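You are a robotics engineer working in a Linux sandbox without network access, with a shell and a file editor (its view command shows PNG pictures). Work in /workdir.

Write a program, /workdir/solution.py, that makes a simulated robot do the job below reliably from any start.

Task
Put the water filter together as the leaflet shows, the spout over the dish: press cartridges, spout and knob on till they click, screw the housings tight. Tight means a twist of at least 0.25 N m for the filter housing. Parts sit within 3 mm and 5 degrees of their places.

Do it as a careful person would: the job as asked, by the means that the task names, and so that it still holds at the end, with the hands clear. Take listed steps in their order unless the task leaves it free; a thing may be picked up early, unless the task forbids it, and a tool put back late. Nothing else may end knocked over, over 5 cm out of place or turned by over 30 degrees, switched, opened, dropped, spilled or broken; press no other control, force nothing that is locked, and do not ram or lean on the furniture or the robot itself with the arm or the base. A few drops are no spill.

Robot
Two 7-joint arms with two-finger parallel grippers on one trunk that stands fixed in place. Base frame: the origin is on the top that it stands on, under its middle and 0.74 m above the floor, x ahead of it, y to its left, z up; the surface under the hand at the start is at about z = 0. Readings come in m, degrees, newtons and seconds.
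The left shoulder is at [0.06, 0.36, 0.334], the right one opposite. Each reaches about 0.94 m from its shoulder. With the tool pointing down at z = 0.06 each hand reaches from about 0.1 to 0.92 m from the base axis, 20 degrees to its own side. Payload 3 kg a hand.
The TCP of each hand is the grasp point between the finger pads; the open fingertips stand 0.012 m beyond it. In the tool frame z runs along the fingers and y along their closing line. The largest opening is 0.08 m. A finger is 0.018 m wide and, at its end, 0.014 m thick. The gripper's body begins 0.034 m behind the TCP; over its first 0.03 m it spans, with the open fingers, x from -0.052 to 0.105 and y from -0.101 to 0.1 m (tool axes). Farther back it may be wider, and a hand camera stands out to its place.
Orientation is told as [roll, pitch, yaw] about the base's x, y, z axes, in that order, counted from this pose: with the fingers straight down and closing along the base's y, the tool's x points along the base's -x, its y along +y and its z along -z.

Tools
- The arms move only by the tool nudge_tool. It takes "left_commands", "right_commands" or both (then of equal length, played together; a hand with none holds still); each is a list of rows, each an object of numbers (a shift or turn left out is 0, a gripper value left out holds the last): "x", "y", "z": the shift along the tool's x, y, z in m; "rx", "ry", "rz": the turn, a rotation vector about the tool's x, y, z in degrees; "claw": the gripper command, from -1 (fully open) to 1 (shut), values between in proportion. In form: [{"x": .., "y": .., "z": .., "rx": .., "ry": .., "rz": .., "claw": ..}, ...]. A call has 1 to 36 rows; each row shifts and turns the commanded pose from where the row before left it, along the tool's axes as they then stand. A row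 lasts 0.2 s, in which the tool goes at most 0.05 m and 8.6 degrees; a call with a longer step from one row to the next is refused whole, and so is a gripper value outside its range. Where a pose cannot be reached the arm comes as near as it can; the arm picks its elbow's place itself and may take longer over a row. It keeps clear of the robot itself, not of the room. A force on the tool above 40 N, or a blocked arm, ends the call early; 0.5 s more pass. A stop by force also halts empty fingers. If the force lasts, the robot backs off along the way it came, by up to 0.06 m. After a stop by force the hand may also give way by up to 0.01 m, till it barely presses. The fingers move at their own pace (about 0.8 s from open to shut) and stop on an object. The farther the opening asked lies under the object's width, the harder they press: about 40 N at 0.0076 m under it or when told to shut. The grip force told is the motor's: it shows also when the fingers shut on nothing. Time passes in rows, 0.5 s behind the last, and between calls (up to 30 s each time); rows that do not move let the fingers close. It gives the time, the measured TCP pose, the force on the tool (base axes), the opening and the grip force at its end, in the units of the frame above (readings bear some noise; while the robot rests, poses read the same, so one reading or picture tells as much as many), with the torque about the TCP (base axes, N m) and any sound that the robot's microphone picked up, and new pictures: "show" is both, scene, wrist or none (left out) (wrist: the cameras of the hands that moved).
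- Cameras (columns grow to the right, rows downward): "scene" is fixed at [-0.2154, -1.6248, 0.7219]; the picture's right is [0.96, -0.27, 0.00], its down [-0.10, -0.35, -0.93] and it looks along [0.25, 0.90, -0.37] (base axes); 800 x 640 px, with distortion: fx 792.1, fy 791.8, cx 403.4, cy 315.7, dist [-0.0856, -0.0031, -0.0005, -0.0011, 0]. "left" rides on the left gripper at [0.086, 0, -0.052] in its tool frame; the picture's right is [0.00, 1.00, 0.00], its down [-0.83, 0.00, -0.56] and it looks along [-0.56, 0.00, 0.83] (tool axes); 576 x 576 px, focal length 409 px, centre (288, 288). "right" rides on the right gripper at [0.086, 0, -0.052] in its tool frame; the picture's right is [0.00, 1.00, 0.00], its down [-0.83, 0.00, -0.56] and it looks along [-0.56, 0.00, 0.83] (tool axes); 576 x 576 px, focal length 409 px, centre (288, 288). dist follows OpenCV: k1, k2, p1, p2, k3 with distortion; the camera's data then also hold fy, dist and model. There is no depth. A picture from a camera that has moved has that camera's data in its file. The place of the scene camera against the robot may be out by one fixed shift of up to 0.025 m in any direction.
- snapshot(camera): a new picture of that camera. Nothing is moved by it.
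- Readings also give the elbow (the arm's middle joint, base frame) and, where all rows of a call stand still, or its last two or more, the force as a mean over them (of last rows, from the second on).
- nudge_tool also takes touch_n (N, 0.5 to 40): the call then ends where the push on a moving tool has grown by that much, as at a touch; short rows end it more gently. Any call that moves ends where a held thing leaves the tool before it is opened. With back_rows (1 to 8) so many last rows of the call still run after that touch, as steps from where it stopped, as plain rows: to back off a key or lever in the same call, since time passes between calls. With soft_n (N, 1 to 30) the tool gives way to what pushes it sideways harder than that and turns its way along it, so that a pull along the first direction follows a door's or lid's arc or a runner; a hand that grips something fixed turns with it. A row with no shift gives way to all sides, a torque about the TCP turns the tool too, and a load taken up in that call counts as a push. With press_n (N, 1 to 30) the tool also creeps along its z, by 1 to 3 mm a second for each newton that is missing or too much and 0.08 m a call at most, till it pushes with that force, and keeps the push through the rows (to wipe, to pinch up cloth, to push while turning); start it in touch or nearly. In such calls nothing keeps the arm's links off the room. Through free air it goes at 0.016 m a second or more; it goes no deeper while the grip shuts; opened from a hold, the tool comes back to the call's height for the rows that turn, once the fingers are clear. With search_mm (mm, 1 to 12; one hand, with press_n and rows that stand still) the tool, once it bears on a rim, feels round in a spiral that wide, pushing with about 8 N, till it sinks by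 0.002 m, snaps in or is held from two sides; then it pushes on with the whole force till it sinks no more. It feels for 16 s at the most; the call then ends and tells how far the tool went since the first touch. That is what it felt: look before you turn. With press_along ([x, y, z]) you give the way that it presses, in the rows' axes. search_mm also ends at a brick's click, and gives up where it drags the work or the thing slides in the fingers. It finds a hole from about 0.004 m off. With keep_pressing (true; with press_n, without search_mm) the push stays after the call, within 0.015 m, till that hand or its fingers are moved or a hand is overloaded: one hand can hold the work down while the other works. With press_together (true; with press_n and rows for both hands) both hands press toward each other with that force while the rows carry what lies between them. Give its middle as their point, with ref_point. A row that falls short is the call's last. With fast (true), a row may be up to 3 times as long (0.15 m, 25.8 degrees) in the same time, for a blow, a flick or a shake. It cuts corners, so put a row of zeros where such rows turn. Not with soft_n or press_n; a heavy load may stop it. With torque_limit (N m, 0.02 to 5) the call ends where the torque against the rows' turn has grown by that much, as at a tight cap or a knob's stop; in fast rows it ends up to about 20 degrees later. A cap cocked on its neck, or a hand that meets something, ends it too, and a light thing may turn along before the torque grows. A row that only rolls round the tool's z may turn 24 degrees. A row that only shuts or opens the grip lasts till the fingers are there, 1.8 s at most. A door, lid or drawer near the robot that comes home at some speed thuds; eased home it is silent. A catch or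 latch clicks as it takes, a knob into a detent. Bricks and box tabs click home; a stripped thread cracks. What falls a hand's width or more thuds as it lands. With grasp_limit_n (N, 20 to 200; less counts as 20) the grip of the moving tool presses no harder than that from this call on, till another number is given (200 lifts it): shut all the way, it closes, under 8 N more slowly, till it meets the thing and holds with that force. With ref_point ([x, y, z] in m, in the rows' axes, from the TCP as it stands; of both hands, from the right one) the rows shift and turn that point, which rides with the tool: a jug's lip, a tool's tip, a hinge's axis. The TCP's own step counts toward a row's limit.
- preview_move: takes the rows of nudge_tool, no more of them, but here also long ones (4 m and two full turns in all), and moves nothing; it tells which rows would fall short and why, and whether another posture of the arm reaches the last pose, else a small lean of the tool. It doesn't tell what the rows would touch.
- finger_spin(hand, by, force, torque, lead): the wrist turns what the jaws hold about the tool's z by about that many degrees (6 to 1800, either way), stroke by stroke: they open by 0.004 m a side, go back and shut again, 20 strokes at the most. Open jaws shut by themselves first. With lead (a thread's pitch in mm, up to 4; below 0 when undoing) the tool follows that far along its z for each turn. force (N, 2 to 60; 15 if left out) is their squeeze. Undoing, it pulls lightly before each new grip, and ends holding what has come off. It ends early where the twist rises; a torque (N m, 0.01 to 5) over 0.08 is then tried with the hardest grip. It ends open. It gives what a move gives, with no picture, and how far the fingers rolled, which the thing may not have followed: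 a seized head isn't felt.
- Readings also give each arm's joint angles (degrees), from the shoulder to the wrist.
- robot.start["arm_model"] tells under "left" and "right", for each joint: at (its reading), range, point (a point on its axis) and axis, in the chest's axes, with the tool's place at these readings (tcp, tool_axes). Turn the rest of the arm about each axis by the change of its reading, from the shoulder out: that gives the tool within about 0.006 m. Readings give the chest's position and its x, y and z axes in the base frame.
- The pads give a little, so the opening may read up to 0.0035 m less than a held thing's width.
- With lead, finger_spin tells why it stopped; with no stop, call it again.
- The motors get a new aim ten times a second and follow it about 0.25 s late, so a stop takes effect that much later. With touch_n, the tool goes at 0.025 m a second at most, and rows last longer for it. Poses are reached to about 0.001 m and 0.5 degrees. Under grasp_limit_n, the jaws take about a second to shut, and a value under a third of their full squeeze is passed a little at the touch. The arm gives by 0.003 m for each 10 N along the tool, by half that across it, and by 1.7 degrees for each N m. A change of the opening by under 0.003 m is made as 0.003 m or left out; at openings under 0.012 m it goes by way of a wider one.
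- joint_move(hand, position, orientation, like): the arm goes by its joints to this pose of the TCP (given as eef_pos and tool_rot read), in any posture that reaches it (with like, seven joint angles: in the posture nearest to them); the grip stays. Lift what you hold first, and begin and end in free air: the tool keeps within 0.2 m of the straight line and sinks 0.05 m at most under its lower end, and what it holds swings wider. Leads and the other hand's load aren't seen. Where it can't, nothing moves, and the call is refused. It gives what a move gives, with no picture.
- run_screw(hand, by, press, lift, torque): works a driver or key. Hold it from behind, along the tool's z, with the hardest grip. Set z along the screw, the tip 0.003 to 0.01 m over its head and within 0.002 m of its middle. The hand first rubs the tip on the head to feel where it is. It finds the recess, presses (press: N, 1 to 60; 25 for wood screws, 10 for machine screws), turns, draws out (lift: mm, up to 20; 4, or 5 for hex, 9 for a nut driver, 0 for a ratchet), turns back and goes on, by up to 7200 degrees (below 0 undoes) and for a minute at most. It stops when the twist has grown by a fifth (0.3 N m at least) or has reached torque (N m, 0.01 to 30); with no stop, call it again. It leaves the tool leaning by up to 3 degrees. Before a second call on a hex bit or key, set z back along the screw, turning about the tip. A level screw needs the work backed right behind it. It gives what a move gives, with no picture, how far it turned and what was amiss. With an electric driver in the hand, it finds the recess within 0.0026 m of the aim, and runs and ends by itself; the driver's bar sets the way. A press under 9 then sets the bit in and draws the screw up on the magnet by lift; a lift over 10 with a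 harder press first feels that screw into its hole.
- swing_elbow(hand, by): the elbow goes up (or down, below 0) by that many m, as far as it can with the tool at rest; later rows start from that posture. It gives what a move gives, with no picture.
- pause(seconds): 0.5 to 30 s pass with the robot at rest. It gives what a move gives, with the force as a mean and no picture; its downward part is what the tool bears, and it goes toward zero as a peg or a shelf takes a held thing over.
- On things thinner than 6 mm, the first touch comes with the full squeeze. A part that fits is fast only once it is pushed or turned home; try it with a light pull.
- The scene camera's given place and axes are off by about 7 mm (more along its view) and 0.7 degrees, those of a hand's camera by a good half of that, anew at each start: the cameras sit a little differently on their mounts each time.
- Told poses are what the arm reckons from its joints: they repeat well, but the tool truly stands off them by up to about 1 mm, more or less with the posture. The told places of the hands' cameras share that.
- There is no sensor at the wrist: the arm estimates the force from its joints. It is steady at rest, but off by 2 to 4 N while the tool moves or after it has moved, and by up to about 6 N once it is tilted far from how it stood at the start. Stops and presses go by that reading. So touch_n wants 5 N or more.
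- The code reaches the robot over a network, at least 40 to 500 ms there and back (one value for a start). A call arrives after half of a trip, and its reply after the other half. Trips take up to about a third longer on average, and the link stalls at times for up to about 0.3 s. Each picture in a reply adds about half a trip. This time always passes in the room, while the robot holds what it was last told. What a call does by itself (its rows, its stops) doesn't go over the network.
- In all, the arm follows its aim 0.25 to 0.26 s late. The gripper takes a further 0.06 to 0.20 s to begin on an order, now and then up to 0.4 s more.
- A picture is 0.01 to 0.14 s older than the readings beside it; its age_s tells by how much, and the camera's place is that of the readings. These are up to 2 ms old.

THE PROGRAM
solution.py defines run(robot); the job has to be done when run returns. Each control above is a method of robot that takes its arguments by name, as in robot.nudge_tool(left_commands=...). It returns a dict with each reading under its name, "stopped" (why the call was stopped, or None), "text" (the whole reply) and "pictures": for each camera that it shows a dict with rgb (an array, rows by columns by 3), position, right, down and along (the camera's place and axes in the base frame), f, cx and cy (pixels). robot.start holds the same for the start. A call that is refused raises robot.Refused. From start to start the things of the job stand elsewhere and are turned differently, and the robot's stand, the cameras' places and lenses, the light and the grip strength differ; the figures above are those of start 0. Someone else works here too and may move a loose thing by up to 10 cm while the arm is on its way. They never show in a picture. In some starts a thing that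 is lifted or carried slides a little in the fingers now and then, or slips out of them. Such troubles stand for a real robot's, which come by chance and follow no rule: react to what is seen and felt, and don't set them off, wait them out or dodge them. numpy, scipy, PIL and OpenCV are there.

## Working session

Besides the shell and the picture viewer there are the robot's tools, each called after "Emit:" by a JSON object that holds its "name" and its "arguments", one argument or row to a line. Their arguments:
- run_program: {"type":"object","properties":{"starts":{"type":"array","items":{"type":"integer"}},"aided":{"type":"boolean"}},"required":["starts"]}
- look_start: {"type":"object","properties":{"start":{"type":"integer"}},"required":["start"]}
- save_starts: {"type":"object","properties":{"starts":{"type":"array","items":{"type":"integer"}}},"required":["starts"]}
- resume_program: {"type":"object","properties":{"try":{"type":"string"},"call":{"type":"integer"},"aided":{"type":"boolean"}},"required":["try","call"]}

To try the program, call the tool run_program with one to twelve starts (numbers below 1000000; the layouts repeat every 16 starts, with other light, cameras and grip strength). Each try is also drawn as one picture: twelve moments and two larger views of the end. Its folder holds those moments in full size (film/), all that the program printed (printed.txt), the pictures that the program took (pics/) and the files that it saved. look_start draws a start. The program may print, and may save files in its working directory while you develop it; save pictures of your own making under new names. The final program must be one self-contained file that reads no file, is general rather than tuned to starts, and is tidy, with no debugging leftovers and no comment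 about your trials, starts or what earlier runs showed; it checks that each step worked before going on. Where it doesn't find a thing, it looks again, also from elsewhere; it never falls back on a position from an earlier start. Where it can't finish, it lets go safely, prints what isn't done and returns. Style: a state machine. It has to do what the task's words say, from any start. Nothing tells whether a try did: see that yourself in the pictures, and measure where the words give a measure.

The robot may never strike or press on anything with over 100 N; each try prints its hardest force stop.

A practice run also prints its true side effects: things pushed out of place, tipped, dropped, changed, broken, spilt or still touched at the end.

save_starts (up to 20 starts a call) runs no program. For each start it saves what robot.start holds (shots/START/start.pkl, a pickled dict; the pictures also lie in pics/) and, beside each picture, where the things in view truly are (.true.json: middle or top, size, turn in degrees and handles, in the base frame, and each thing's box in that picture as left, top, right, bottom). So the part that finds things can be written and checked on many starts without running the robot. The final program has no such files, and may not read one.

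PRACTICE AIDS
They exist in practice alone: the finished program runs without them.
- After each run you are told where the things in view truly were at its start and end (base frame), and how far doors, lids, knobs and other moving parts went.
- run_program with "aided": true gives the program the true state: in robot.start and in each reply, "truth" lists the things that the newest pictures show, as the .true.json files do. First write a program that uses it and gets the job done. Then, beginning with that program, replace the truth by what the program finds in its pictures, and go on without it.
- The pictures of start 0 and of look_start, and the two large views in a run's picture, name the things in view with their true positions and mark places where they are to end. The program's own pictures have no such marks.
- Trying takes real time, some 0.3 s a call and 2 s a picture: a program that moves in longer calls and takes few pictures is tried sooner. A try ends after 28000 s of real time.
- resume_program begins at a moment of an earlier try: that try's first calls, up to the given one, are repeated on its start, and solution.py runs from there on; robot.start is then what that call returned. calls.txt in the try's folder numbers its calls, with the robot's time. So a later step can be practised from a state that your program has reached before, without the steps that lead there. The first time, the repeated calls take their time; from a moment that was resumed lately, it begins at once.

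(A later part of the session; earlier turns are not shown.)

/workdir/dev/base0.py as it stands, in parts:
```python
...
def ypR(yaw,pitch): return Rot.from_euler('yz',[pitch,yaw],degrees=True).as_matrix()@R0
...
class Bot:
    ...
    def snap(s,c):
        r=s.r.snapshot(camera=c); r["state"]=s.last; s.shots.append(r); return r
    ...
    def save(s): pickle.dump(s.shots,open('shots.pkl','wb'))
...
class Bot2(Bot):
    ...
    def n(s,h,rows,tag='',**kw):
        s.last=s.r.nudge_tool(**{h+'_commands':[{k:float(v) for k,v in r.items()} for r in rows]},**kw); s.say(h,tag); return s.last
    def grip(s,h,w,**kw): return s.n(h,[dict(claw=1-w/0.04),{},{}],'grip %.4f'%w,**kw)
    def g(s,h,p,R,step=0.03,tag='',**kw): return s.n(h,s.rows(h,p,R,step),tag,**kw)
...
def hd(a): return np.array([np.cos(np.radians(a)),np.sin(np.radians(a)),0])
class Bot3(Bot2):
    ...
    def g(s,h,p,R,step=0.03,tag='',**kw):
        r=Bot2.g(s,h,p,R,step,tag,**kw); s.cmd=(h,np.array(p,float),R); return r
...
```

```bash
cd /workdir; cat dev/base0.py
```

```text
import numpy as np, time, pickle, os
from scipy.spatial.transform import Rotation as Rot
R0=np.diag([-1.,1,-1])
def rpy2R(r): return Rot.from_euler('xyz',r,degrees=True).as_matrix()@R0
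def R2rpy(R): return Rot.from_matrix(R@R0).as_euler('xyz',degrees=True)
def ypR(yaw,pitch): return Rot.from_euler('yz',[pitch,yaw],degrees=True).as_matrix()@R0
CAMP=np.array([0.086,0,-0.052])
class Bot:
    def __init__(s,robot): s.r=robot; s.last=robot.start; s.shots=[]
    def pose(s,h): return np.array(s.last[h+'_eef_pos']),rpy2R(s.last[h+'_tool_rot'])
    def rows(s,h,p,R,step=0.045,ang=8.0,claw=None):
        p0,Ra=s.pose(h); rv=Rot.from_matrix(Ra.T@R).as_rotvec(); p=np.array(p,float)
        n=max(1,int(np.ceil(max(np.linalg.norm(p-p0)/step,np.degrees(np.linalg.norm(rv))/ang))))
        out=[]
        for i in range(n):
            Ri=Ra@Rot.from_rotvec(rv*i/n).as_matrix(); d=Ri.T@(p-p0)/n; w=np.degrees(rv)/n
            r=dict(x=d[0],y=d[1],z=d[2],rx=w[0],ry=w[1],rz=w[2])
            if claw is not None: r['claw']=claw
            out.append({k:float(v) for k,v in r.items()})
        return out
    def go(s,h,p,R,step=0.045,ang=8.0,claw=None,**kw):
        rows=s.rows(h,p,R,step,ang,claw)
        for i in range(0,len(rows),36):
            s.last=s.r.nudge_tool(**{h+'_commands':rows[i:i+36]},**kw)
        p1,R1=s.pose(h)
        print(h,'go',np.round(p,4),'err mm',np.round((p1-p)*1000,1),'deg',np.round(np.degrees(Rot.from_matrix(R.T@R1).as_rotvec()),2),'stop',s.last['stopped'],'q',s.last[h+'_joint angles'],'F',s.last[h+'_force'],'t',s.last['clock'])
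        return s.last
    def snap(s,c):
        r=s.r.snapshot(camera=c); r["state"]=s.last; s.shots.append(r); return r
    def look(s,h,tgt,dist,yaw,el,**kw):
        R=ypR(yaw,el); al=R@np.array([-0.563,0,0.8264])
        p=np.array(tgt)-al*dist-R@CAMP
        s.go(h,p,R,**kw); return s.snap(h)
    def save(s): pickle.dump(s.shots,open('shots.pkl','wb'))
import numpy as np
UP = np.array([0.0, 0.0, 1.0])
def turn(axis, angle):
    angle = np.asarray(angle, float)
    i, j = (axis + 1) % 3, (axis + 2) % 3
    m = np.zeros(angle.shape + (3, 3))
    m[..., axis, axis] = 1
    m[..., i, i] = m[..., j, j] = np.cos(angle)
    m[..., j, i] = np.sin(angle)
    m[..., i, j] = -np.sin(angle)
    return m
def wrap(a): return (a+np.pi)%(2*np.pi)-np.pi
DH=[(0,0,0),(0,0,-90),(0,0.316,90),(0.0825,0,90),(-0.0825,0.384,-90),(0,0,90),(0.088,0,90)]
TOOL=0.207
class Kin:
    def __init__(s,model,chest):
        s.sh=np.array(model['point'][0])+chest
        m=np.sign(model['axis'][0][2])
        s.sign=np.array([m,1,m,-1,m,-1,m]); s.off=np.radians([0,0,0,0,0,180,0])
        r=s.q(np.array(model['range']).T); s.lo,s.hi=r.min(0),r.max(0)
        s.flip=turn(2,np.pi)
    def q(s,reading): return np.radians(reading)*s.sign+s.off
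    def reading(s,q): return np.degrees((q-s.off)*s.sign)
    def frames(s,q):
        R=np.broadcast_to(np.eye(3),q.shape[:-1]+(3,3)); p=np.broadcast_to(s.sh,q.shape[:-1]+(3,)); Rs=[];ps=[]
        for i,(a,d,al) in enumerate(DH):
            p=p+R[...,0]*a; R=R@turn(0,np.radians(al))@turn(2,q[...,i]); p=p+R[...,2]*d
            Rs.append(R);ps.append(p)
        Rs.append(R@s.flip); ps.append(p+R[...,2]*TOOL)
        return np.stack(ps,-2),np.stack(Rs,-3)
    def ik(s,p,R,n=48):
        q7=np.linspace(s.lo[6],s.hi[6],n)
        R6=(R@s.flip)[...,None,:,:]@turn(2,-q7)@turn(0,-np.pi/2)
        v=s.sh-((p-TOOL*R[...,2])[...,None,:]-0.088*R6[...,0])
        v6=np.einsum('...ji,...j->...i',R6,v)
        A,B=complex(-0.0825,-0.316),complex(-0.0825,0.384)
        with np.errstate(invalid='ignore'):
            q4=wrap(np.angle(A/B)+np.arccos((abs(A)**2+abs(B)**2-(v*v).sum(-1))/(2*abs(A*B))))
            v4=A*np.exp(-1j*q4)-B
            a5=np.arcsin(v6[...,2]/v4.real)
        out=[]
        for q5 in (a5,wrap(np.pi-a5)):
            q6=(np.arctan2(v4.imag,v4.real*np.cos(q5))-np.arctan2(v6[...,1],v6[...,0]))%(2*np.pi)
            h=turn(0,np.pi/2)
            R3=R6@np.swapaxes(h@turn(2,q4)@h.T@turn(2,q5)@h@turn(2,q6),-1,-2)
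            for k in (1,-1):
                out.append(np.stack([np.arctan2(k*R3[...,1,2],k*R3[...,0,2]),k*np.arccos(np.clip(R3[...,2,2],-1,1)),np.arctan2(k*R3[...,2,1],-k*R3[...,2,0]),q4,q5,q6,q7+0*q4],-1))
        return np.concatenate(out,-2)
    def cost(s,q):
        u=(2*q-s.lo-s.hi)/(s.hi-s.lo)
        c=(u**2*np.array([1,.3,2,.2,1,.2,.3])).sum(-1)+(np.maximum(np.abs(u)-0.8,0)**2).sum(-1)*50
        return np.where((np.abs(u)<0.99).all(-1),c,np.inf)
    def best(s,p,R):
        Q=s.ik(np.array(p,float),R,200); c=s.cost(Q); i=np.argmin(c); return Q[i] if np.isfinite(c[i]) else None
class Bot2(Bot):
    def __init__(s,robot,model=None):
        Bot.__init__(s,robot)
        model=robot.start.get('arm_model') or pickle.load(open('/workdir/shots/2/start.pkl','rb'))['arm_model']
        s.K={h:Kin(model[h],np.array([0,0,0.334])) for h in('left','right')}
    def jm(s,h,p,R):
        k=s.K[h]; q=k.best(p,R)
        if q is None: print('no ik',p); return None
        t0=s.last['clock']; w=time.time()
        try: s.last=s.r.joint_move(hand=h,position=[float(x) for x in p],orientation=[float(x) for x in R2rpy(R)],like=[float(x) for x in k.reading(q)])
        except s.r.Refused as e: print('refused',e); return None
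        p1,R1=s.pose(h)
        print(h,'jm',np.round(p,3),'err',np.round((p1-p)*1000,1),np.round(np.degrees(Rot.from_matrix(R.T@R1).as_rotvec()),1),'dq',np.round(s.last[h+'_joint angles']-k.reading(q)),'dt %.1f wall %.1f'%(s.last['clock']-t0,time.time()-w),s.last['stopped'])
        return s.last
    def jlook(s,h,tgt,dist,yaw,el):
        R=ypR(yaw,el); al=R@np.array([-0.563,0,0.8264])
        p=np.array(tgt)-al*dist-R@CAMP
        if s.jm(h,p,R): return s.snap(h)
    def say(s,h,tag):
        r=s.last; extra=[l for l in r['text'].split('\n') if not any(l.startswith(k) for k in('left_','right_','chest','clock','left joints','right joints'))]
        print('  ',tag,'t',r['clock'],'p',r[h+'_eef_pos'],r[h+'_tool_rot'],'w',r[h+'_width'],'gf',r[h+'_grasp_force'],'F',r[h+'_force'],'T',r[h+'_wrist_torque'],extra)
    def n(s,h,rows,tag='',**kw):
        s.last=s.r.nudge_tool(**{h+'_commands':[{k:float(v) for k,v in r.items()} for r in rows]},**kw); s.say(h,tag); return s.last
    def grip(s,h,w,**kw): return s.n(h,[dict(claw=1-w/0.04),{},{}],'grip %.4f'%w,**kw)
    def g(s,h,p,R,step=0.03,tag='',**kw): return s.n(h,s.rows(h,p,R,step),tag,**kw)
    def down(s,h,d,step=0.01,tag='',**kw):
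        p,R=s.pose(h); return s.g(h,p-[0,0,d],R,step,tag,**kw)
def frame(z,x):
    z=np.array(z,float);z/=np.linalg.norm(z); x=np.array(x,float); x-=z*(x@z); x/=np.linalg.norm(x); return np.array([x,np.cross(z,x),z]).T
def hd(a): return np.array([np.cos(np.radians(a)),np.sin(np.radians(a)),0])
class Bot3(Bot2):
    cmd=None
    def pose(s,h):
        m=Bot2.pose(s,h)
        if s.cmd and s.cmd[0]==h and not s.last['stopped'] and np.linalg.norm(s.cmd[1]-m[0])<0.002: return s.cmd[1:]
        return m
    def g(s,h,p,R,step=0.03,tag='',**kw):
        r=Bot2.g(s,h,p,R,step,tag,**kw); s.cmd=(h,np.array(p,float),R); return r
    def jm(s,h,p,R):
        s.cmd=None; r=Bot2.jm(s,h,p,R); s.cmd=(h,np.array(p,float),R); return r
    def call(s,h,name,**kw):
        s.cmd=None; s.last=getattr(s.r,name)(**kw); s.say(h,name)
def standup(b,h,c,yaw,L,r,th,at,nyaw):
    a=hd(yaw); U=np.array([0,0,1.]); t=np.radians(th)
    R=frame(-U*np.cos(t)-a*np.sin(t),-a); p=np.array([*c,r+0.002])+a*(L/2-0.016)
    b.jm(h,p+[0,0,0.15],R); b.grip(h,0.08); b.g(h,p-R[:,2]*0.05,R); b.snap(h); b.g(h,p,R,0.015,touch_n=8); b.grip(h,0); b.snap(h)
    b.g(h,p+[0,0,0.15],R)
    n=hd(nyaw); R=frame(n*np.cos(t)-U*np.sin(t),-U); p=np.array([*at,L-0.016])-n*0.002
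    b.jm(h,p+[0,0,0.1],R); b.snap(h); b.g(h,p+[0,0,0.008],R); b.g(h,p-[0,0,0.005],R,0.002,touch_n=6); b.snap(h)
    b.grip(h,0.08); b.g(h,p-R[:,2]*0.08,R); b.snap(h); b.g(h,p-R[:,2]*0.08+[0,0,0.06],R)
```

```bash
cd /workdir; cat dev/meas.py dev/fitbase.py dev/mont.py; cat solution.py | tail -40; ls runs/012_start2 runs/012_start2/pics | head -60; tail -5 runs/012_start2/calls.txt
```

```text
import pickle,sys,cv2,numpy as np
sys.path.insert(0,'/workdir/dev')
from mini import *
from scipy.optimize import least_squares
from scipy.ndimage import map_coordinates
np.set_printoptions(precision=4,suppress=True,linewidth=170)
class V:
    def __init__(s,shot):
        s.h,p=next(iter(shot['pictures'].items())); s.rgb=p['rgb']; s.f=p['f']; s.c=np.array([p['cx'],p['cy']])
        s.p0=np.array(p['position']); u,_,v=np.linalg.svd(np.array([p['right'],p['down'],p['along']]).T); s.R0=u@v; s.set(np.zeros(6)); s.st=shot['state']
        s.g=cv2.GaussianBlur(s.rgb.astype(np.float32),(0,0),0.7)
    def set(s,e): s.p=s.p0+s.R0@e[:3]; s.R=s.R0@Rot.from_rotvec(e[3:6]).as_matrix()
    def proj(s,X): c=(X-s.p)@s.R; return c[...,:2]/c[...,2:]*s.f+s.c-0.5
    def ortho(s,c,z,half,res,yaw=0):
        n=int(half/res); a,b=np.meshgrid(np.arange(n,-n-1,-1)*res,np.arange(n,-n-1,-1)*res,indexing='ij'); cy,sy=np.cos(yaw),np.sin(yaw)
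        uv=s.proj(np.stack([c[0]+a*cy-b*sy,c[1]+a*sy+b*cy,a*0+z],-1)).astype(np.float32)
        return cv2.remap(s.rgb,uv[...,0],uv[...,1],cv2.INTER_CUBIC)
    def find(s,X,T,rng):
        u=s.proj(X); t=s.proj(X+T*1e-4)-u; t/=np.linalg.norm(t,axis=1,keepdims=True); n=np.stack([-t[:,1],t[:,0]],1)
        d=np.arange(-rng-.5,rng+.51,0.25); P=u[:,None]+n[:,None]*d[None,:,None]
        pr=np.stack([map_coordinates(s.g[...,k],[P[...,1],P[...,0]],order=1,mode='nearest') for k in range(3)],-1)
        g=np.linalg.norm(pr[:,4:]-pr[:,:-4],axis=-1); d=d[2:-2]; i=g.argmax(1); gm=g.max(1)
        w=np.maximum(g-0.7*gm[:,None],0)*(np.abs(d-d[i][:,None])<1.3); off=(w*d).sum(1)/(w.sum(1)+1e-9)
        ok=(gm>10)&(i>0)&(i<len(d)-1)&(u>4).all(1)&(u<571).all(1)&~((u[:,1]>405)&(np.abs(u[:,0]-288)>140))
        return u+n*off[:,None],n,ok
def circ(c,r,n=40):
    a=np.arange(n)*2*np.pi/n; return np.stack([c[0]+r*np.cos(a),c[1]+r*np.sin(a),c[2]+0*a],1),np.stack([-np.sin(a),np.cos(a),0*a],1)
def line(a,b,n=20):
    a,b=np.array(a,float),np.array(b,float); t=(np.arange(n)+1)/(n+1); return a+(b-a)*t[:,None],np.tile((b-a)/np.linalg.norm(b-a),(n,1))
def rect(x0,x1,y0,y1,z,nx,ny): return [line((x0,y0,z),(x0,y1,z),ny),line((x1,y0,z),(x1,y1,z),ny),line((x0,y0,z),(x1,y0,z),nx),line((x0,y1,z),(x1,y1,z),nx)]
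def load(run): return [V(s) for s in pickle.load(open(f'/workdir/runs/{run}/shots.pkl','rb'))]
def grid(im,res,step=0.01):
    im=np.ascontiguousarray(im[...,::-1]); n=im.shape[0]//2; k=step/res
    for i in range(-40,41):
        q=int(round(n+i*k))
        if 0<=q<im.shape[0]:
            o=im.copy(); cv2.line(o,(q,0),(q,im.shape[0]),(0,255,255),1); cv2.line(o,(0,q),(im.shape[0],q),(0,255,255),1); im=cv2.addWeighted(o,0.45 if i%5==0 else .15,im,0.55 if i%5==0 else .85,0)
            if i%2==0: cv2.putText(im,str(-i*10),(q-10,10),0,0.35,(0,0,255)); cv2.putText(im,str(-i*10),(0,q+4),0,0.35,(0,0,255))
    return im
from meas import *
vs=load('005_start2')[:12]
P=dict(e0=0,e1=0,e2=0,e3=0,e4=0,e5=0,x=0.411,y=0.0355,yaw=0,hx=0.058,hy=0.185,z=0.03,lx=-0.041,ly=0.140,lp=0.085,lw=0.025,lh=0.0097,
 nx=0.009,ny=0.14,np=0.085,nz=0.053,ni=0.019,dx=-0.021,dy=-0.102,dr=0.0295,ax=0.035,ay=-0.102,az=0.053,ar=0.006,bx=0.021,by=-0.158,bz=0.047,br=0.005,sz=0.05,sr=0.0045)
names=list(P)
def model(x):
    p=dict(zip(names,x)); E=rect(-p['hx'],p['hx'],-p['hy'],p['hy'],p['z'],12,30); G=[0]*4
    for k in range(3):
        y=p['ly']-k*p['lp']; E+=rect(p['lx']-p['lh'],p['lx']+p['lh'],y-p['lw'],y+p['lw'],p['z'],3,8); G+=[1]*4
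        E.append(circ((p['nx'],p['ny']-k*p['np'],p['nz']),p['ni'],30)); G.append(2)
        E.append(circ((p['nx'],p['ny']-k*p['np'],p['sz']),p['sr'],10)); G.append(6)
    E.append(circ((p['dx'],p['dy'],p['z']),p['dr'])); E.append(circ((p['ax'],p['ay'],p['az']),p['ar'],16)); E.append(circ((p['bx'],p['by'],p['bz']),p['br'],16)); G+=[3,4,5]
    R=Rot.from_euler('z',p['yaw']).as_matrix()
    return np.vstack([e[0] for e in E])@R.T+[p['x'],p['y'],0],np.vstack([e[1] for e in E])@R.T,np.concatenate([[g]*len(e[0]) for g,e in zip(G,E)])
x=np.array(list(P.values()),float)
for it,rng in enumerate([16,12,8,5,4,3,2,2,1.5,1.5]):
    X,T,G=model(x); obs=[]
    for v in vs:
        v.set(x[:6]); u,n,ok=v.find(X,T,rng)
        if it<3: ok&=G==0
        obs.append((u,n,ok))
    free=np.arange(9 if it<2 else 12 if it<4 else len(x))
    def res(y):
        xx=x.copy(); xx[free]=y; X,_,_=model(xx); r=[]
        for v,(u,n,ok) in zip(vs,obs): v.set(xx[:6]); r.append(((v.proj(X)-u)*n).sum(1)[ok])
        return np.concatenate(r)
    o=least_squares(res,x[free],loss='cauchy',f_scale=max(0.3,rng/6),x_scale=0.001); x[free]=o.x
    print(rng,len(o.fun),np.median(np.abs(o.fun)))
print({k:round(v*1000,2) for k,v in zip(names,x.tolist())}); np.save('/tmp/e_r.npy',x[:6])
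X,T,G=model(x); ims=[]
for v,(u,n,ok) in zip(vs,obs):
    v.set(x[:6]); r=((v.proj(X)-u)*n).sum(1); m=ok&(G<=1); A=n[m]; sh=np.linalg.lstsq(A,r[m],rcond=None)[0]; print(sh,np.median(np.abs(r[m])))
for i in (1,9,10,11):
    v=vs[i]; im=cv2.resize(v.rgb[...,::-1].copy(),None,fx=2,fy=2,interpolation=cv2.INTER_CUBIC)
    for q in v.proj(X): cv2.circle(im,tuple(np.round(q*2+.5).astype(int)),1,(0,0,255),-1)
    ims.append(im[::-1,::-1][250:1000])
cv2.imwrite('/workdir/v/a.png',np.vstack(ims[2:]))
import sys,cv2,numpy as np
def mont(files,out,cols=2,scale=1.0,rot=True):
    ims=[]
    for f in files:
        a=cv2.imread(f) if isinstance(f,str) else f
        if rot and a.shape[0]==a.shape[1]: a=a[::-1,::-1]
        a=cv2.resize(np.ascontiguousarray(a),None,fx=scale,fy=scale,interpolation=cv2.INTER_CUBIC if scale>1 else cv2.INTER_AREA)
        if isinstance(f,str): cv2.putText(a,f.split('/')[-1][:-4],(4,14),0,0.45,(0,255,255),1)
        ims.append(a)
    H=max(a.shape[0] for a in ims);W=max(a.shape[1] for a in ims)
    rows=(len(ims)+cols-1)//cols
    o=np.zeros((H*rows,W*cols,3),np.uint8)
    for i,a in enumerate(ims): o[i//cols*H:i//cols*H+a.shape[0],i%cols*W:i%cols*W+a.shape[1]]=a
    cv2.imwrite(out,o)
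if __name__=='__main__':
    mont(sys.argv[4:],sys.argv[1],int(sys.argv[2]),float(sys.argv[3]))
def frame(z,x):
    z=np.array(z,float);z/=np.linalg.norm(z); x=np.array(x,float); x-=z*(x@z); x/=np.linalg.norm(x); return np.array([x,np.cross(z,x),z]).T
def hd(a): return np.array([np.cos(np.radians(a)),np.sin(np.radians(a)),0])
class Bot3(Bot2):
    cmd=None
    def pose(s,h):
        m=Bot2.pose(s,h)
        if s.cmd and s.cmd[0]==h and not s.last['stopped'] and np.linalg.norm(s.cmd[1]-m[0])<0.002: return s.cmd[1:]
        return m
    def g(s,h,p,R,step=0.03,tag='',**kw):
        r=Bot2.g(s,h,p,R,step,tag,**kw); s.cmd=(h,np.array(p,float),R); return r
    def jm(s,h,p,R):
        s.cmd=None; r=Bot2.jm(s,h,p,R); s.cmd=(h,np.array(p,float),R); return r
    def call(s,h,name,**kw):
        s.cmd=None; s.last=getattr(s.r,name)(**kw); s.say(h,name)
def standup(b,h,c,yaw,L,r,th,at,nyaw):
    a=hd(yaw); U=np.array([0,0,1.]); t=np.radians(th)
    R=frame(-U*np.cos(t)-a*np.sin(t),-a); p=np.array([*c,r+0.002])+a*(L/2-0.016)
    b.jm(h,p+[0,0,0.15],R); b.grip(h,0.08); b.g(h,p-R[:,2]*0.05,R); b.snap(h); b.g(h,p,R,0.015,touch_n=8); b.grip(h,0); b.snap(h)
    b.g(h,p+[0,0,0.15],R)
    n=hd(nyaw); R=frame(n*np.cos(t)-U*np.sin(t),-U); p=np.array([*at,L-0.016])-n*0.002
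    b.jm(h,p+[0,0,0.1],R); b.snap(h); b.g(h,p+[0,0,0.008],R); b.g(h,p-[0,0,0.005],R,0.002,touch_n=6); b.snap(h)
    b.grip(h,0.08); b.g(h,p-R[:,2]*0.08,R); b.snap(h); b.g(h,p-R[:,2]*0.08+[0,0,0.06],R)
def run(robot):
    b=Bot3(robot); h='left'; B=np.array([0.41,0.030,0]); U=np.array([0,0,1.])
    R=ypR(-90,0); c=np.array([0.227,-0.223,0])
    b.grip(h,0.075); b.jm(h,[0.35,0.0,0.25],R); b.g(h,c+[0,0.0,0.1],R); b.g(h,c+[0,0,0.021],R); b.grip(h,0); b.snap(h); b.g(h,c+[0,0,0.12],R)
    t=B+[-0.021,-0.102,0]; b.g(h,t+[0,0,0.12],R); b.g(h,t+[0,0,0.058],R); b.g(h,t+[0,0,0.035],R,0.002,touch_n=6); b.snap(h); b.grip(h,0.066); b.g(h,t+[0,0,0.25],R); b.snap(h)
    b.jm(h,[0.35,0.55,0.40],ypR(0,0)); h='right'
    a=hd(113.9); p=np.array([0.4152,-0.4578,0])+a*0.09+U*0.0145; th=np.radians(10)
    R=frame(-U*np.cos(th)-a*np.sin(th),a)
    b.grip(h,0.03); b.g(h,[0.42,-0.3,0.25],ypR(0,0)); b.g(h,p+[0,0,0.12],R); b.g(h,p+[0,0,0.03],R); b.snap(h); b.g(h,p,R,0.005,touch_n=6); b.grip(h,0); b.snap(h); b.g(h,p+[0,0,0.2],R); b.snap(h)
    th-=np.radians(3.6); p=np.array([0.56,-0.42,0.09])
    for ny in (90,110,130,-90,-110):
        n=hd(ny); R=frame(n*np.cos(th)-U*np.sin(th),U); q=b.K[h].best(p,R); print(ny,None if q is None else b.K[h].reading(q).round())
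        if q is not None and b.jm(h,p+[0,0,0.1],R): break
    else: return
    b.snap(h); b.g(h,p+[0,0,0.01],R); b.g(h,p-[0,0,0.01],R,0.002,touch_n=6); b.snap(h); b.grip(h,0.013); b.snap(h); b.grip(h,0.04); p,R=b.pose(h); b.g(h,p-R[:,2]*0.06,R); b.snap(h); b.g(h,p-R[:,2]*0.06+[0,0,0.16],R)
    b.jlook(h,[0.56,-0.42,0.07],0.29,0,0); b.jlook(h,[0.56,-0.42,0.07],0.29,90,0)
    b.save()
runs/012_start2:
calls.txt
film
film.png
pics
printed.txt
shots.pkl
solution.py

runs/012_start2/pics:
219_left.json
219_left.png
225_left.json
225_left.png
228_left.json
228_left.png
235_right.json
235_right.png
238_right.json
238_right.png
240_right.json
240_right.png
242_right.json
242_right.png
245_right.json
245_right.png
248_right.json
248_right.png
251_right.json
251_right.png
254_right.json
254_right.png
256_right.json
256_right.png
210 396.5 s nudge_tool
211 399.0 s joint_move
212 399.3 s snapshot
213 402.8 s joint_move
214 403.1 s snapshot
```

View /workdir/start0/pics/000_left.png

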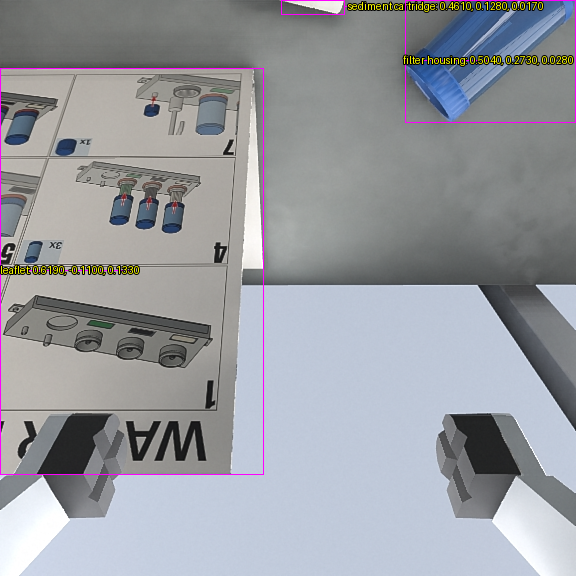

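View /workdir/start0/pics/000_scene.png

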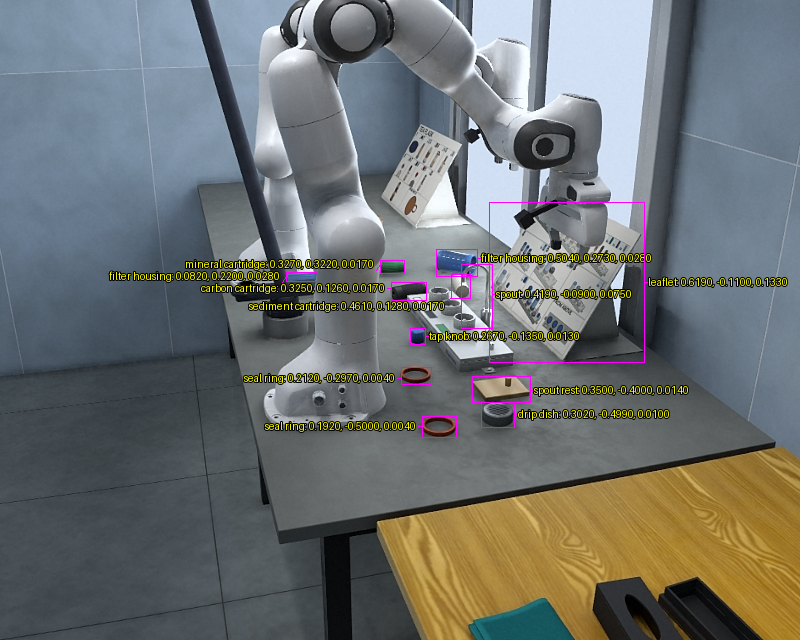

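```bash
cd /workdir; python3 dev/mont.py v/a.png 3 0.8 runs/012_start2/pics/2{42,45,48,51,54,56}_right.png; tail -22 runs/012_start2/printed.txt | cut -c1-260; cat /tmp/l.py; python3 /tmp/l.py | head -40
```

```text
    t 351.8 p [0.3883, -0.072, 0.0573] [0.0, 0.1, -90.0] w 0.0544 gf 36.0 F [-1.3, 0.1, 0.7] T [0.1, 0.07, 0.01] []
    t 354.7 p [0.3888, -0.0728, 0.0427] [0.0, 0.1, -90.0] w 0.0544 gf 36.2 F [-0.8, 0.0, 2.6] T [0.08, 0.06, 0.15] ["stopped in row 11 (left hand): the force on the tool changed by as much as was asked; the commanded pose now lies on the row's line, as far alo
   grip 0.0660 t 356.8 p [0.3882, -0.072, 0.0425] [0.0, 0.1, -90.0] w 0.0666 gf 0.0 F [-0.4, 0.0, 1.1] T [0.14, 0.06, 0.06] []
    t 359.1 p [0.3894, -0.0712, 0.2502] [0.0, 0.1, -90.0] w 0.0666 gf 0.1 F [0.3, 0.7, 0.4] T [-0.12, -0.09, 0.01] []
left jm [0.35 0.55 0.4 ] err [-0.2 -0.4  0.3] [0.2 0.  0.1] dq [ 1. -0. -1. -0. -0.  0.  0.] dt 3.2 wall 1.3 None
   grip 0.0300 t 364.0 p [0.3497, -0.4502, 0.4002] [-0.1, -0.1, 0.2] w 0.0302 gf 0.0 F [-0.4, -0.2, 0.7] T [-0.08, -0.15, -0.2] []
    t 366.4 p [0.4205, -0.2991, 0.2493] [-0.2, 0.0, 0.1] w 0.0302 gf 0.1 F [-0.2, 0.2, 1.0] T [0.0, -0.07, -0.06] []
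    t 369.0 p [0.3786, -0.3744, 0.1344] [0.3, -9.7, -66.2] w 0.0302 gf 0.1 F [0.5, -0.1, 0.1] T [0.06, 0.04, -0.23] []
    t 372.1 p [0.3792, -0.3753, 0.0442] [-0.1, -10.1, -65.9] w 0.0302 gf 0.1 F [-1.2, 0.4, -0.1] T [-0.03, -0.2, -0.07] []
    t 374.6 p [0.379, -0.3748, 0.014] [-0.2, -10.0, -65.9] w 0.0302 gf 0.1 F [-0.6, -0.8, 0.2] T [0.02, -0.12, 0.03] []
   grip 0.0000 t 376.4 p [0.3789, -0.3748, 0.0141] [-0.2, -10.0, -65.9] w 0.0076 gf 36.0 F [-0.8, -0.8, 0.2] T [0.01, -0.11, 0.03] []
    t 379.3 p [0.3785, -0.3755, 0.2143] [-0.2, -9.9, -65.9] w 0.0076 gf 36.4 F [-1.3, 0.5, -2.8] T [-0.08, -0.07, -0.2] []
90 [-28.  45.  -1. 108.  62.  97.  23.]
right jm [ 0.56 -0.42  0.19] err [ 0.1 -0.4 -0.7] [-0.1  0.3  0. ] dq [-0.  0.  0. -0.  0.  0. -0.] dt 4.1 wall 2.7 None
    t 385.5 p [0.5597, -0.4204, 0.0999] [0.3, 83.8, -89.8] w 0.0076 gf 36.4 F [-6.9, 1.8, 2.2] T [-0.41, -0.03, -0.75] []
    t 388.1 p [0.5605, -0.4209, 0.0871] [-0.2, 83.8, -90.3] w 0.0076 gf 35.7 F [-4.2, 2.0, 3.3] T [-0.49, 0.0, -0.71] ["stopped in row 9 (right hand): the force on the tool changed by as much as was asked; the commanded pose now lies on the row's line, as far 
   grip 0.0130 t 390.5 p [0.5594, -0.4203, 0.0872] [-0.2, 83.8, -90.3] w 0.0133 gf 0.1 F [-4.1, 2.5, 2.9] T [-0.46, 0.03, -0.7] []
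   grip 0.0400 t 392.8 p [0.5594, -0.4203, 0.0872] [-0.1, 83.8, -90.2] w 0.0403 gf 0.1 F [-4.2, 2.5, 3.0] T [-0.48, 0.01, -0.71] []
    t 394.0 p [0.5597, -0.4797, 0.0939] [-0.5, 83.8, -90.6] w 0.0403 gf 0.1 F [-4.6, 3.4, 1.5] T [-0.28, 0.21, -0.6] []
    t 396.5 p [0.5596, -0.4794, 0.2536] [-0.7, 83.7, -90.8] w 0.0403 gf 0.1 F [-4.9, 2.8, 1.7] T [-0.26, 0.04, -0.72] []
right jm [ 0.483 -0.42   0.258] err [-0.3  0.  -0.4] [0. 0. 0.] dq [ 1. -0. -1.  0. -0. -0.  0.] dt 2.5 wall 1.3 None
right jm [ 0.56  -0.497  0.258] err [0.1 0.4 0. ] [-0.1  0.1 -0.1] dq [ 11.   0. -11.  -0.  -0.   0.   0.] dt 3.8 wall 1.7 None
import json,pickle
for s in range(16):
    t=json.load(open(f'shots/{s}/pics/000_scene.true.json'))
    d=pickle.load(open(f'shots/{s}/start.pkl','rb'))
    print('== start',s,'cam',d['pictures']['scene']['position'],'L',d['left_eef_pos'],'R',d['right_eef_pos'])
    for x in sorted(t['things'],key=lambda x:x['name']):
        print('   ',x['name'].ljust(20),x['centre'],x['size'],x['yaw'],x['tilt'],x['foot_top_z'],{k:v for k,v in x.items() if k not in('name','centre','size','yaw','tilt','foot_top_z','box')} or '')
== start 0 cam [-0.2154 -1.6248  0.7219] L [0.5695, 0.1279, 0.3274] R [0.4879, -0.3593, 0.2583]
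    carbon cartridge     [0.325, 0.126, 0.017] [0.034, 0.034, 0.085] 12.0 90 [0.0, 0.034] 
    drip dish            [0.302, -0.499, 0.01] [0.056, 0.056, 0.02] -41.0 0 [0.0, 0.02] 
    filter housing       [0.082, 0.22, 0.028] [0.056, 0.056, 0.098] -9.0 90 [0.0, 0.056] 
    filter housing       [0.504, 0.273, 0.028] [0.056, 0.056, 0.098] -45.0 90 [0.0, 0.056] 
    leaflet              [0.619, -0.11, 0.133] [0.42, 0.193, 0.265] -90.0 0 [0.0, 0.265] 
    mineral cartridge    [0.327, 0.322, 0.017] [0.034, 0.034, 0.085] 171.0 90 [0.0, 0.034] 
    seal ring            [0.192, -0.5, 0.004] [0.059, 0.059, 0.008] -36.0 0 [0.0, 0.008] 
    seal ring            [0.212, -0.297, 0.004] [0.059, 0.059, 0.008] -8.0 0 [0.0, 0.008] 
    sediment cartridge   [0.461, 0.128, 0.017] [0.034, 0.034, 0.085] -101.0 90 [0.0, 0.034] 
    spout                [0.419, -0.09, 0.075] [0.026, 0.073, 0.15] -102.0 0 [0.0, 0.15] 
    spout rest           [0.35, -0.4, 0.014] [0.07, 0.09, 0.028] -90.0 0 [0.0, 0.028] 
    tap knob             [0.267, -0.135, 0.013] [0.029, 0.029, 0.026] 117.0 0 [0.0, 0.026] 
== start 1 cam [0.0122 0.9388 0.3911] L [0.444, 0.2978, 0.3535] R [0.5447, -0.1018, 0.3636]
    carbon cartridge     [0.532, 0.186, 0.017] [0.034, 0.034, 0.085] 49.0 90 [0.0, 0.034] 
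    drip dish            [0.188, -0.243, 0.01] [0.056, 0.056, 0.02] -17.0 0 [0.0, 0.02] 
    filter housing       [0.54, 0.433, 0.028] [0.056, 0.056, 0.098] 37.0 90 [0.0, 0.056] 
    filter housing       [0.231, 0.337, 0.028] [0.056, 0.056, 0.098] -122.0 90 [0.0, 0.056] 
    filter housing       [0.407, 0.317, 0.028] [0.056, 0.056, 0.098] 147.0 90 [0.0, 0.056] 
    leaflet              [0.669, 0.04, 0.133] [0.42, 0.193, 0.265] -90.0 0 [0.0, 0.265] 
    mineral cartridge    [0.513, 0.118, 0.017] [0.034, 0.034, 0.085] -173.0 90 [0.0, 0.034] 
    seal ring            [0.292, 0.124, 0.004] [0.059, 0.059, 0.008] 83.0 0 [0.0, 0.008] 
    seal ring            [0.157, 0.012, 0.004] [0.059, 0.059, 0.008] -34.0 0 [0.0, 0.008] 
    sediment cartridge   [0.362, 0.441, 0.017] [0.034, 0.034, 0.085] -44.0 90 [0.0, 0.034] 
    spout                [0.441, -0.259, 0.016] [0.026, 0.073, 0.15] 103.0 93 [-0.01, 0.043] 
    tap knob             [0.274, 0.018, 0.013] [0.029, 0.029, 0.026] 118.0 0 [0.0, 0.026] 
== start 2 cam [ 0.1134 -0.8563  0.4916] L [0.555, 0.3754, 0.2757] R [0.6944, -0.3599, 0.2754]
    carbon cartridge     [0.492, 0.195, 0.017] [0.034, 0.034, 0.085] 86.0 90 [0.0, 0.034] 
    drip dish            [0.227, -0.223, 0.01] [0.056, 0.056, 0.02] 39.0 0 [0.0, 0.02] 
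    filter housing       [0.344, 0.264, 0.028] [0.056, 0.056, 0.098] 43.0 90 [0.0, 0.056] 
    filter housing       [0.192, 0.27, 0.028] [0.056, 0.056, 0.098] 107.0 90 [0.0, 0.056] 
    filter housing       [0.596, 0.344, 0.028] [0.056, 0.056, 0.098] 89.0 90 [0.0, 0.056] 
    leaflet              [0.659, 0.042, 0.133] [0.42, 0.193, 0.265] -88.0 0 [0.0, 0.265] 
    mineral cartridge    [0.499, 0.04, 0.017] [0.034, 0.034, 0.085] 158.0 90 [0.0, 0.034] 
    seal ring            [0.295, 0.059, 0.004] [0.059, 0.059, 0.008] -179.0 0 [0.0, 0.008] 
    seal ring            [0.207, 0.16, 0.004] [0.059, 0.059, 0.008] -176.0 0 [0.0, 0.008] 
    seal ring            [0.285, -0.042, 0.004] [0.059, 0.059, 0.008] 69.0 0 [0.0, 0.008] 
    sediment cartridge   [0.393, 0.419, 0.017] [0.034, 0.034, 0.085] -68.0 90 [0.0, 0.034] 
    spout                [0.36, -0.396, 0.009] [0.026, 0.073, 0.15] 144.0 94 [-0.01, 0.029] 
    spout rest           [0.406, -0.293, 0.014] [0.07, 0.09, 0.028] -91.0 0 [0.0, 0.028] Traceback (most recent call last):
  File "/tmp/l.py", line 7, in <module>
    print('   ',x['name'].ljust(20),x['centre'],x['size'],x['yaw'],x['tilt'],x['foot_top_z'],{k:v for k,v in x.items() if k not in('name','centre','size','yaw','tilt','foot_top_z','box')} or '')
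    ~~~~~^^^^^^^^^^^^^^^^^^^^^^^^^^^^^^^^^^^^^^^^^^^^^^^^^^^^^^^^^^^^^^^^^^^^^^^^^^^^^^^^^^^^^^^^^^^^^^^^^^^^^^^^^^^^^^^^^^^^^^^^^^^^^^^^^^^^^^^^^^^^^^^^^^^^^^^^^^^^^^^^^^^^^^^^^^^^^^^^^^^^^^^^^
BrokenPipeError: [Errno 32] Broken pipe
```

View /workdir/v/a.png

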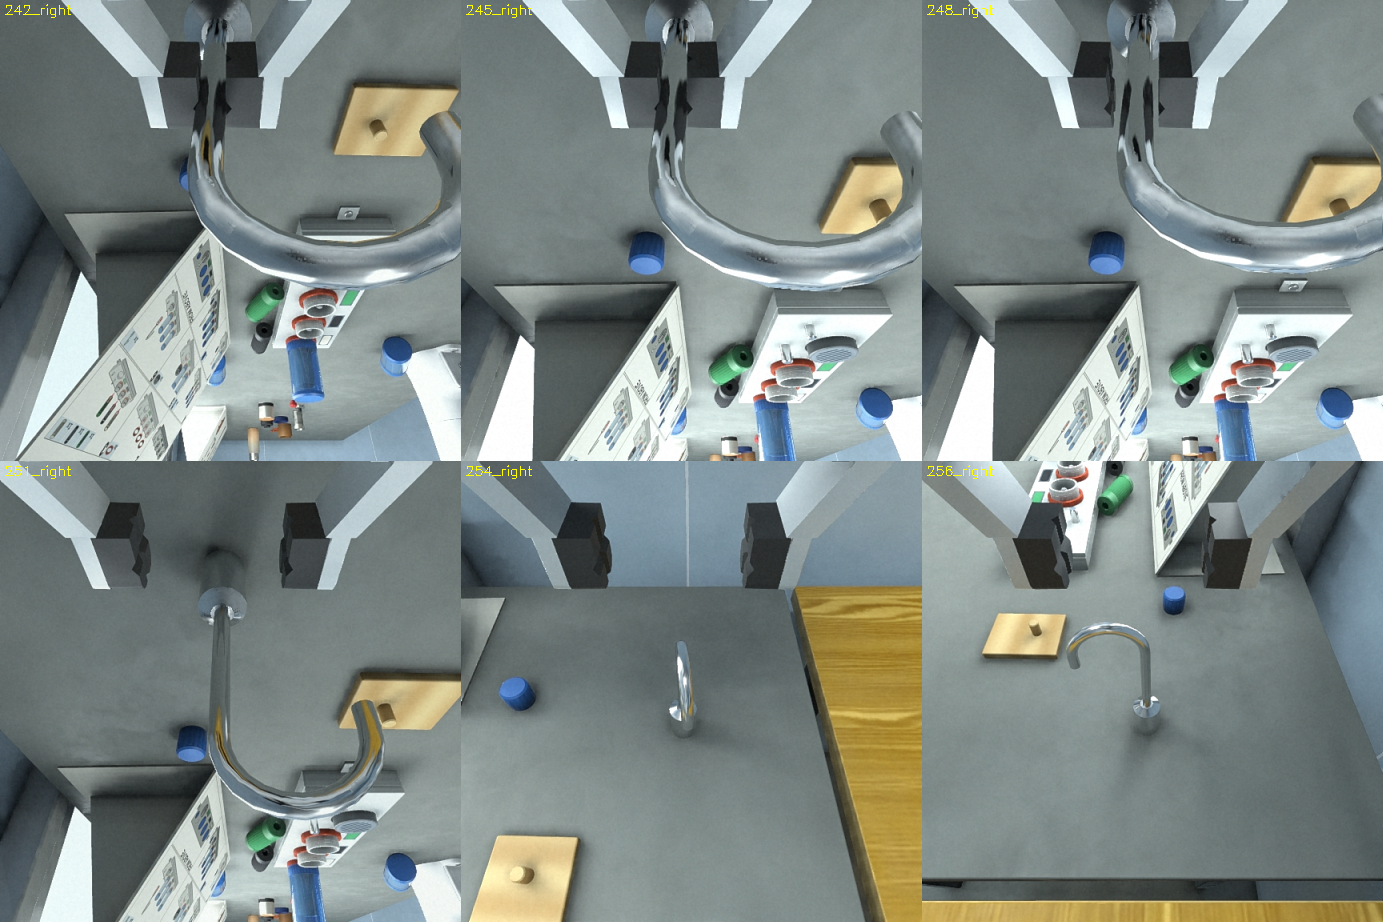

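```bash
cd /workdir; python3 /tmp/l.py 2>/dev/null | grep -E "start|knob|spout|leaflet"; cat dev/base0.py > solution.py; cat >> solution.py <<'EOF'
def run(robot):
    b=Bot3(robot); h='right'; B=np.array([0.41,0.030,0]); U=np.array([0,0,1.])
    b.last=robot.pause(seconds=0.5)
    T=[t for t in robot.snapshot(camera='scene')['truth']]
    T=T['things'] if isinstance(T,dict) else T
    print(T)
    R=ypR(5,0); p=np.array([0.5595,-0.418,0.125])+hd(185)*0.002
    b.grip(h,0.03); b.g(h,p+[0,0,0.12],R); b.g(h,p+[0,0,0.04],R); b.snap(h); b.g(h,p,R,0.01,touch_n=6); b.snap(h); b.grip(h,0); b.snap(h); b.g(h,p+[0,0,0.13],R); b.snap(h)
    R=ypR(0,0); t=B+[0.034-0.002,-0.102,0.125]
    b.g(h,t+[0,0,0.12],R); b.g(h,t+[0,0,0.06],R); b.snap(h); b.g(h,t+[0,0,0.025],R,0.002,touch_n=6); b.snap(h)
    for f in (10,15,20,25,30):
        b.cmd=None; r=b.n(h,[{}]*6,'press %d'%f,press_n=f)
        if 'snap' in r['text']: break
    b.snap(h); b.snap('scene')
    b.save()
EOF
```

```text
== start 0 cam [-0.2154 -1.6248  0.7219] L [0.5695, 0.1279, 0.3274] R [0.4879, -0.3593, 0.2583]
    leaflet              [0.619, -0.11, 0.133] [0.42, 0.193, 0.265] -90.0 0 [0.0, 0.265] 
    spout                [0.419, -0.09, 0.075] [0.026, 0.073, 0.15] -102.0 0 [0.0, 0.15] 
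    spout rest           [0.35, -0.4, 0.014] [0.07, 0.09, 0.028] -90.0 0 [0.0, 0.028] 
    tap knob             [0.267, -0.135, 0.013] [0.029, 0.029, 0.026] 117.0 0 [0.0, 0.026] 
== start 1 cam [0.0122 0.9388 0.3911] L [0.444, 0.2978, 0.3535] R [0.5447, -0.1018, 0.3636]
    leaflet              [0.669, 0.04, 0.133] [0.42, 0.193, 0.265] -90.0 0 [0.0, 0.265] 
    spout                [0.441, -0.259, 0.016] [0.026, 0.073, 0.15] 103.0 93 [-0.01, 0.043] 
    tap knob             [0.274, 0.018, 0.013] [0.029, 0.029, 0.026] 118.0 0 [0.0, 0.026] 
== start 2 cam [ 0.1134 -0.8563  0.4916] L [0.555, 0.3754, 0.2757] R [0.6944, -0.3599, 0.2754]
    leaflet              [0.659, 0.042, 0.133] [0.42, 0.193, 0.265] -88.0 0 [0.0, 0.265] 
    spout                [0.36, -0.396, 0.009] [0.026, 0.073, 0.15] 144.0 94 [-0.01, 0.029] 
    spout rest           [0.406, -0.293, 0.014] [0.07, 0.09, 0.028] -91.0 0 [0.0, 0.028] 
    tap knob             [0.594, -0.237, 0.013] [0.029, 0.029, 0.026] -81.0 0 [0.0, 0.026] 
== start 3 cam [0.1562 0.8166 0.3776] L [0.5818, 0.1884, 0.3232] R [0.5511, -0.3113, 0.3269]
    leaflet              [0.674, -0.083, 0.133] [0.42, 0.193, 0.265] -91.0 0 [0.0, 0.265] 
    spout                [0.301, -0.184, 0.009] [0.026, 0.073, 0.15] 98.0 94 [-0.01, 0.029] 
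    spout rest           [0.4, -0.35, 0.014] [0.07, 0.09, 0.028] -90.0 0 [0.0, 0.028] 
    tap knob             [0.103, -0.225, 0.013] [0.029, 0.029, 0.026] -44.0 0 [0.0, 0.026] 
== start 4 cam [-0.056   0.0256  1.0358] L [0.5351, 0.4281, 0.3463] R [0.5492, -0.1384, 0.2944]
    leaflet              [0.621, -0.026, 0.133] [0.42, 0.193, 0.265] -88.0 0 [0.0, 0.265] 
    spout                [0.071, -0.201, 0.009] [0.026, 0.073, 0.15] -19.0 94 [-0.01, 0.029] 
    spout rest           [0.35, -0.3, 0.014] [0.07, 0.09, 0.028] -90.0 0 [0.0, 0.028] 
    tap knob             [0.259, -0.062, 0.013] [0.029, 0.029, 0.026] 118.0 0 [0.0, 0.026] 
== start 5 cam [-0.0333  1.0347  0.3765] L [0.4149, 0.5434, 0.3538] R [0.4806, 0.0699, 0.2708]
    leaflet              [0.669, 0.14, 0.133] [0.42, 0.193, 0.265] -90.0 0 [0.0, 0.265] 
    spout                [0.231, -0.092, 0.009] [0.026, 0.073, 0.15] -104.0 94 [-0.01, 0.029] 
    spout rest           [0.4, -0.15, 0.014] [0.07, 0.09, 0.028] -90.0 0 [0.0, 0.028] 
    tap knob             [0.523, 0.043, 0.013] [0.029, 0.029, 0.026] 17.0 0 [0.0, 0.026] 
== start 6 cam [-0.3457 -1.8832  0.8199] L [0.532, 0.3211, 0.3619] R [0.5586, -0.1392, 0.3365]
    leaflet              [0.669, -0.06, 0.133] [0.42, 0.193, 0.265] -90.0 0 [0.0, 0.265] 
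    spout                [0.52, -0.15, 0.009] [0.026, 0.073, 0.15] 99.0 94 [-0.01, 0.029] 
    spout rest           [0.4, -0.35, 0.014] [0.07, 0.09, 0.028] -90.0 0 [0.0, 0.028] 
    tap knob             [0.333, -0.26, 0.013] [0.029, 0.029, 0.026] 35.0 0 [0.0, 0.026] 
== start 7 cam [ 0.0784 -0.8309  0.5424] L [0.6058, 0.3121, 0.2636] R [0.5294, -0.235, 0.3442]
    leaflet              [0.677, 0.007, 0.133] [0.42, 0.193, 0.265] -90.0 0 [0.0, 0.265] 
    spout                [0.464, -0.286, 0.014] [0.026, 0.073, 0.15] 108.0 91 [-0.003, 0.03] 
    spout rest           [0.4, -0.35, 0.014] [0.07, 0.09, 0.028] -90.0 0 [0.0, 0.028] 
    tap knob             [0.33, -0.118, 0.013] [0.029, 0.029, 0.026] -88.0 0 [0.0, 0.026] 
== start 8 cam [0.0572 0.7852 0.3771] L [0.5758, 0.1131, 0.3163] R [0.5542, -0.3329, 0.3423]
    leaflet              [0.666, -0.103, 0.133] [0.42, 0.193, 0.265] -89.0 0 [0.0, 0.265] 
    spout                [0.392, -0.521, 0.009] [0.026, 0.073, 0.15] -150.0 94 [-0.01, 0.029] 
    spout rest           [0.324, -0.426, 0.014] [0.07, 0.09, 0.028] -114.0 0 [0.0, 0.028] 
    tap knob             [0.318, 0.003, 0.013] [0.029, 0.029, 0.026] -37.0 0 [0.0, 0.026] 
== start 9 cam [ 0.0203 -0.9001  0.3329] L [0.5103, 0.3263, 0.3637] R [0.6104, -0.1621, 0.2823]
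    leaflet              [0.669, -0.06, 0.133] [0.42, 0.193, 0.265] -90.0 0 [0.0, 0.265] 
    spout                [0.512, -0.007, 0.014] [0.026, 0.073, 0.15] 77.0 98 [-0.009, 0.037] 
    spout rest           [0.4, -0.35, 0.014] [0.07, 0.09, 0.028] -90.0 0 [0.0, 0.028] 
    tap knob             [0.44, -0.448, 0.013] [0.029, 0.029, 0.026] 105.0 0 [0.0, 0.026] 
== start 10 cam [ 0.154  -0.7608  0.3454] L [0.4707, 0.4039, 0.3478] R [0.5245, 0.003, 0.3325]
    leaflet              [0.669, -0.005, 0.133] [0.42, 0.193, 0.265] -91.0 0 [0.0, 0.265] 
    spout                [0.219, -0.106, 0.009] [0.026, 0.073, 0.15] 49.0 94 [-0.01, 0.029] 
    spout rest           [0.4, -0.25, 0.014] [0.07, 0.09, 0.028] -90.0 0 [0.0, 0.028] 
    tap knob             [0.508, 0.025, 0.013] [0.029, 0.029, 0.026] 164.0 0 [0.0, 0.026] 
== start 11 cam [-0.3731 -1.9297  0.8281] L [0.4655, 0.2184, 0.3192] R [0.6165, -0.257, 0.3529]
    leaflet              [0.663, -0.108, 0.133] [0.42, 0.193, 0.265] -88.0 0 [0.0, 0.265] 
    spout                [0.18, -0.17, 0.009] [0.026, 0.073, 0.15] -154.0 94 [-0.01, 0.029] 
    spout rest           [0.4, -0.35, 0.014] [0.07, 0.09, 0.028] -90.0 0 [0.0, 0.028] 
    tap knob             [0.524, -0.107, 0.013] [0.029, 0.029, 0.026] 123.0 0 [0.0, 0.026] 
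== start 12 cam [-0.3071 -1.5433  0.4995] L [0.5526, 0.0593, 0.2589] R [0.6944, -0.3601, 0.2589]
    leaflet              [0.669, -0.06, 0.133] [0.42, 0.193, 0.265] -90.0 0 [0.0, 0.265] 
    spout                [0.49, -0.133, 0.075] [0.026, 0.073, 0.15] 162.0 0 [0.0, 0.15] 
    spout rest           [0.4, -0.35, 0.014] [0.07, 0.09, 0.028] -90.0 0 [0.0, 0.028] 
== start 13 cam [-0.0817  0.9603  0.4608] L [0.4567, 0.3755, 0.3308] R [0.6524, 0.027, 0.2869]
    leaflet              [0.669, 0.14, 0.133] [0.42, 0.193, 0.265] -90.0 0 [0.0, 0.265] 
    spout                [0.479, -0.229, 0.015] [0.026, 0.073, 0.15] -124.0 98 [-0.012, 0.042] 
    spout rest           [0.47, -0.179, 0.014] [0.07, 0.09, 0.028] -90.0 0 [0.0, 0.028] 
    tap knob             [0.546, -0.135, 0.013] [0.029, 0.029, 0.026] -99.0 0 [0.0, 0.026] 
== start 14 cam [0.069  0.1221 1.0836] L [0.6251, 0.2788, 0.3362] R [0.5683, -0.339, 0.2982]
    leaflet              [0.586, -0.154, 0.133] [0.42, 0.193, 0.265] -97.0 0 [0.0, 0.265] 
    spout                [0.179, -0.192, 0.009] [0.026, 0.073, 0.15] 69.0 94 [-0.01, 0.029] 
    spout rest           [0.4, -0.35, 0.014] [0.07, 0.09, 0.028] -90.0 0 [0.0, 0.028] 
    tap knob             [0.274, -0.072, 0.013] [0.029, 0.029, 0.026] 140.0 0 [0.0, 0.026] 
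== start 15 cam [ 0.0822 -0.9119  0.4227] L [0.5486, 0.2785, 0.2921] R [0.6943, -0.3609, 0.2926]
    leaflet              [0.655, -0.027, 0.133] [0.42, 0.193, 0.265] -87.0 0 [0.0, 0.265] 
    spout                [0.313, -0.147, 0.015] [0.026, 0.073, 0.15] -95.0 99 [-0.009, 0.039] 
    spout rest           [0.4, -0.35, 0.014] [0.07, 0.09, 0.028] -90.0 0 [0.0, 0.028] 
    tap knob             [0.504, -0.132, 0.013] [0.029, 0.029, 0.026] 19.0 0 [0.0, 0.026] 
```

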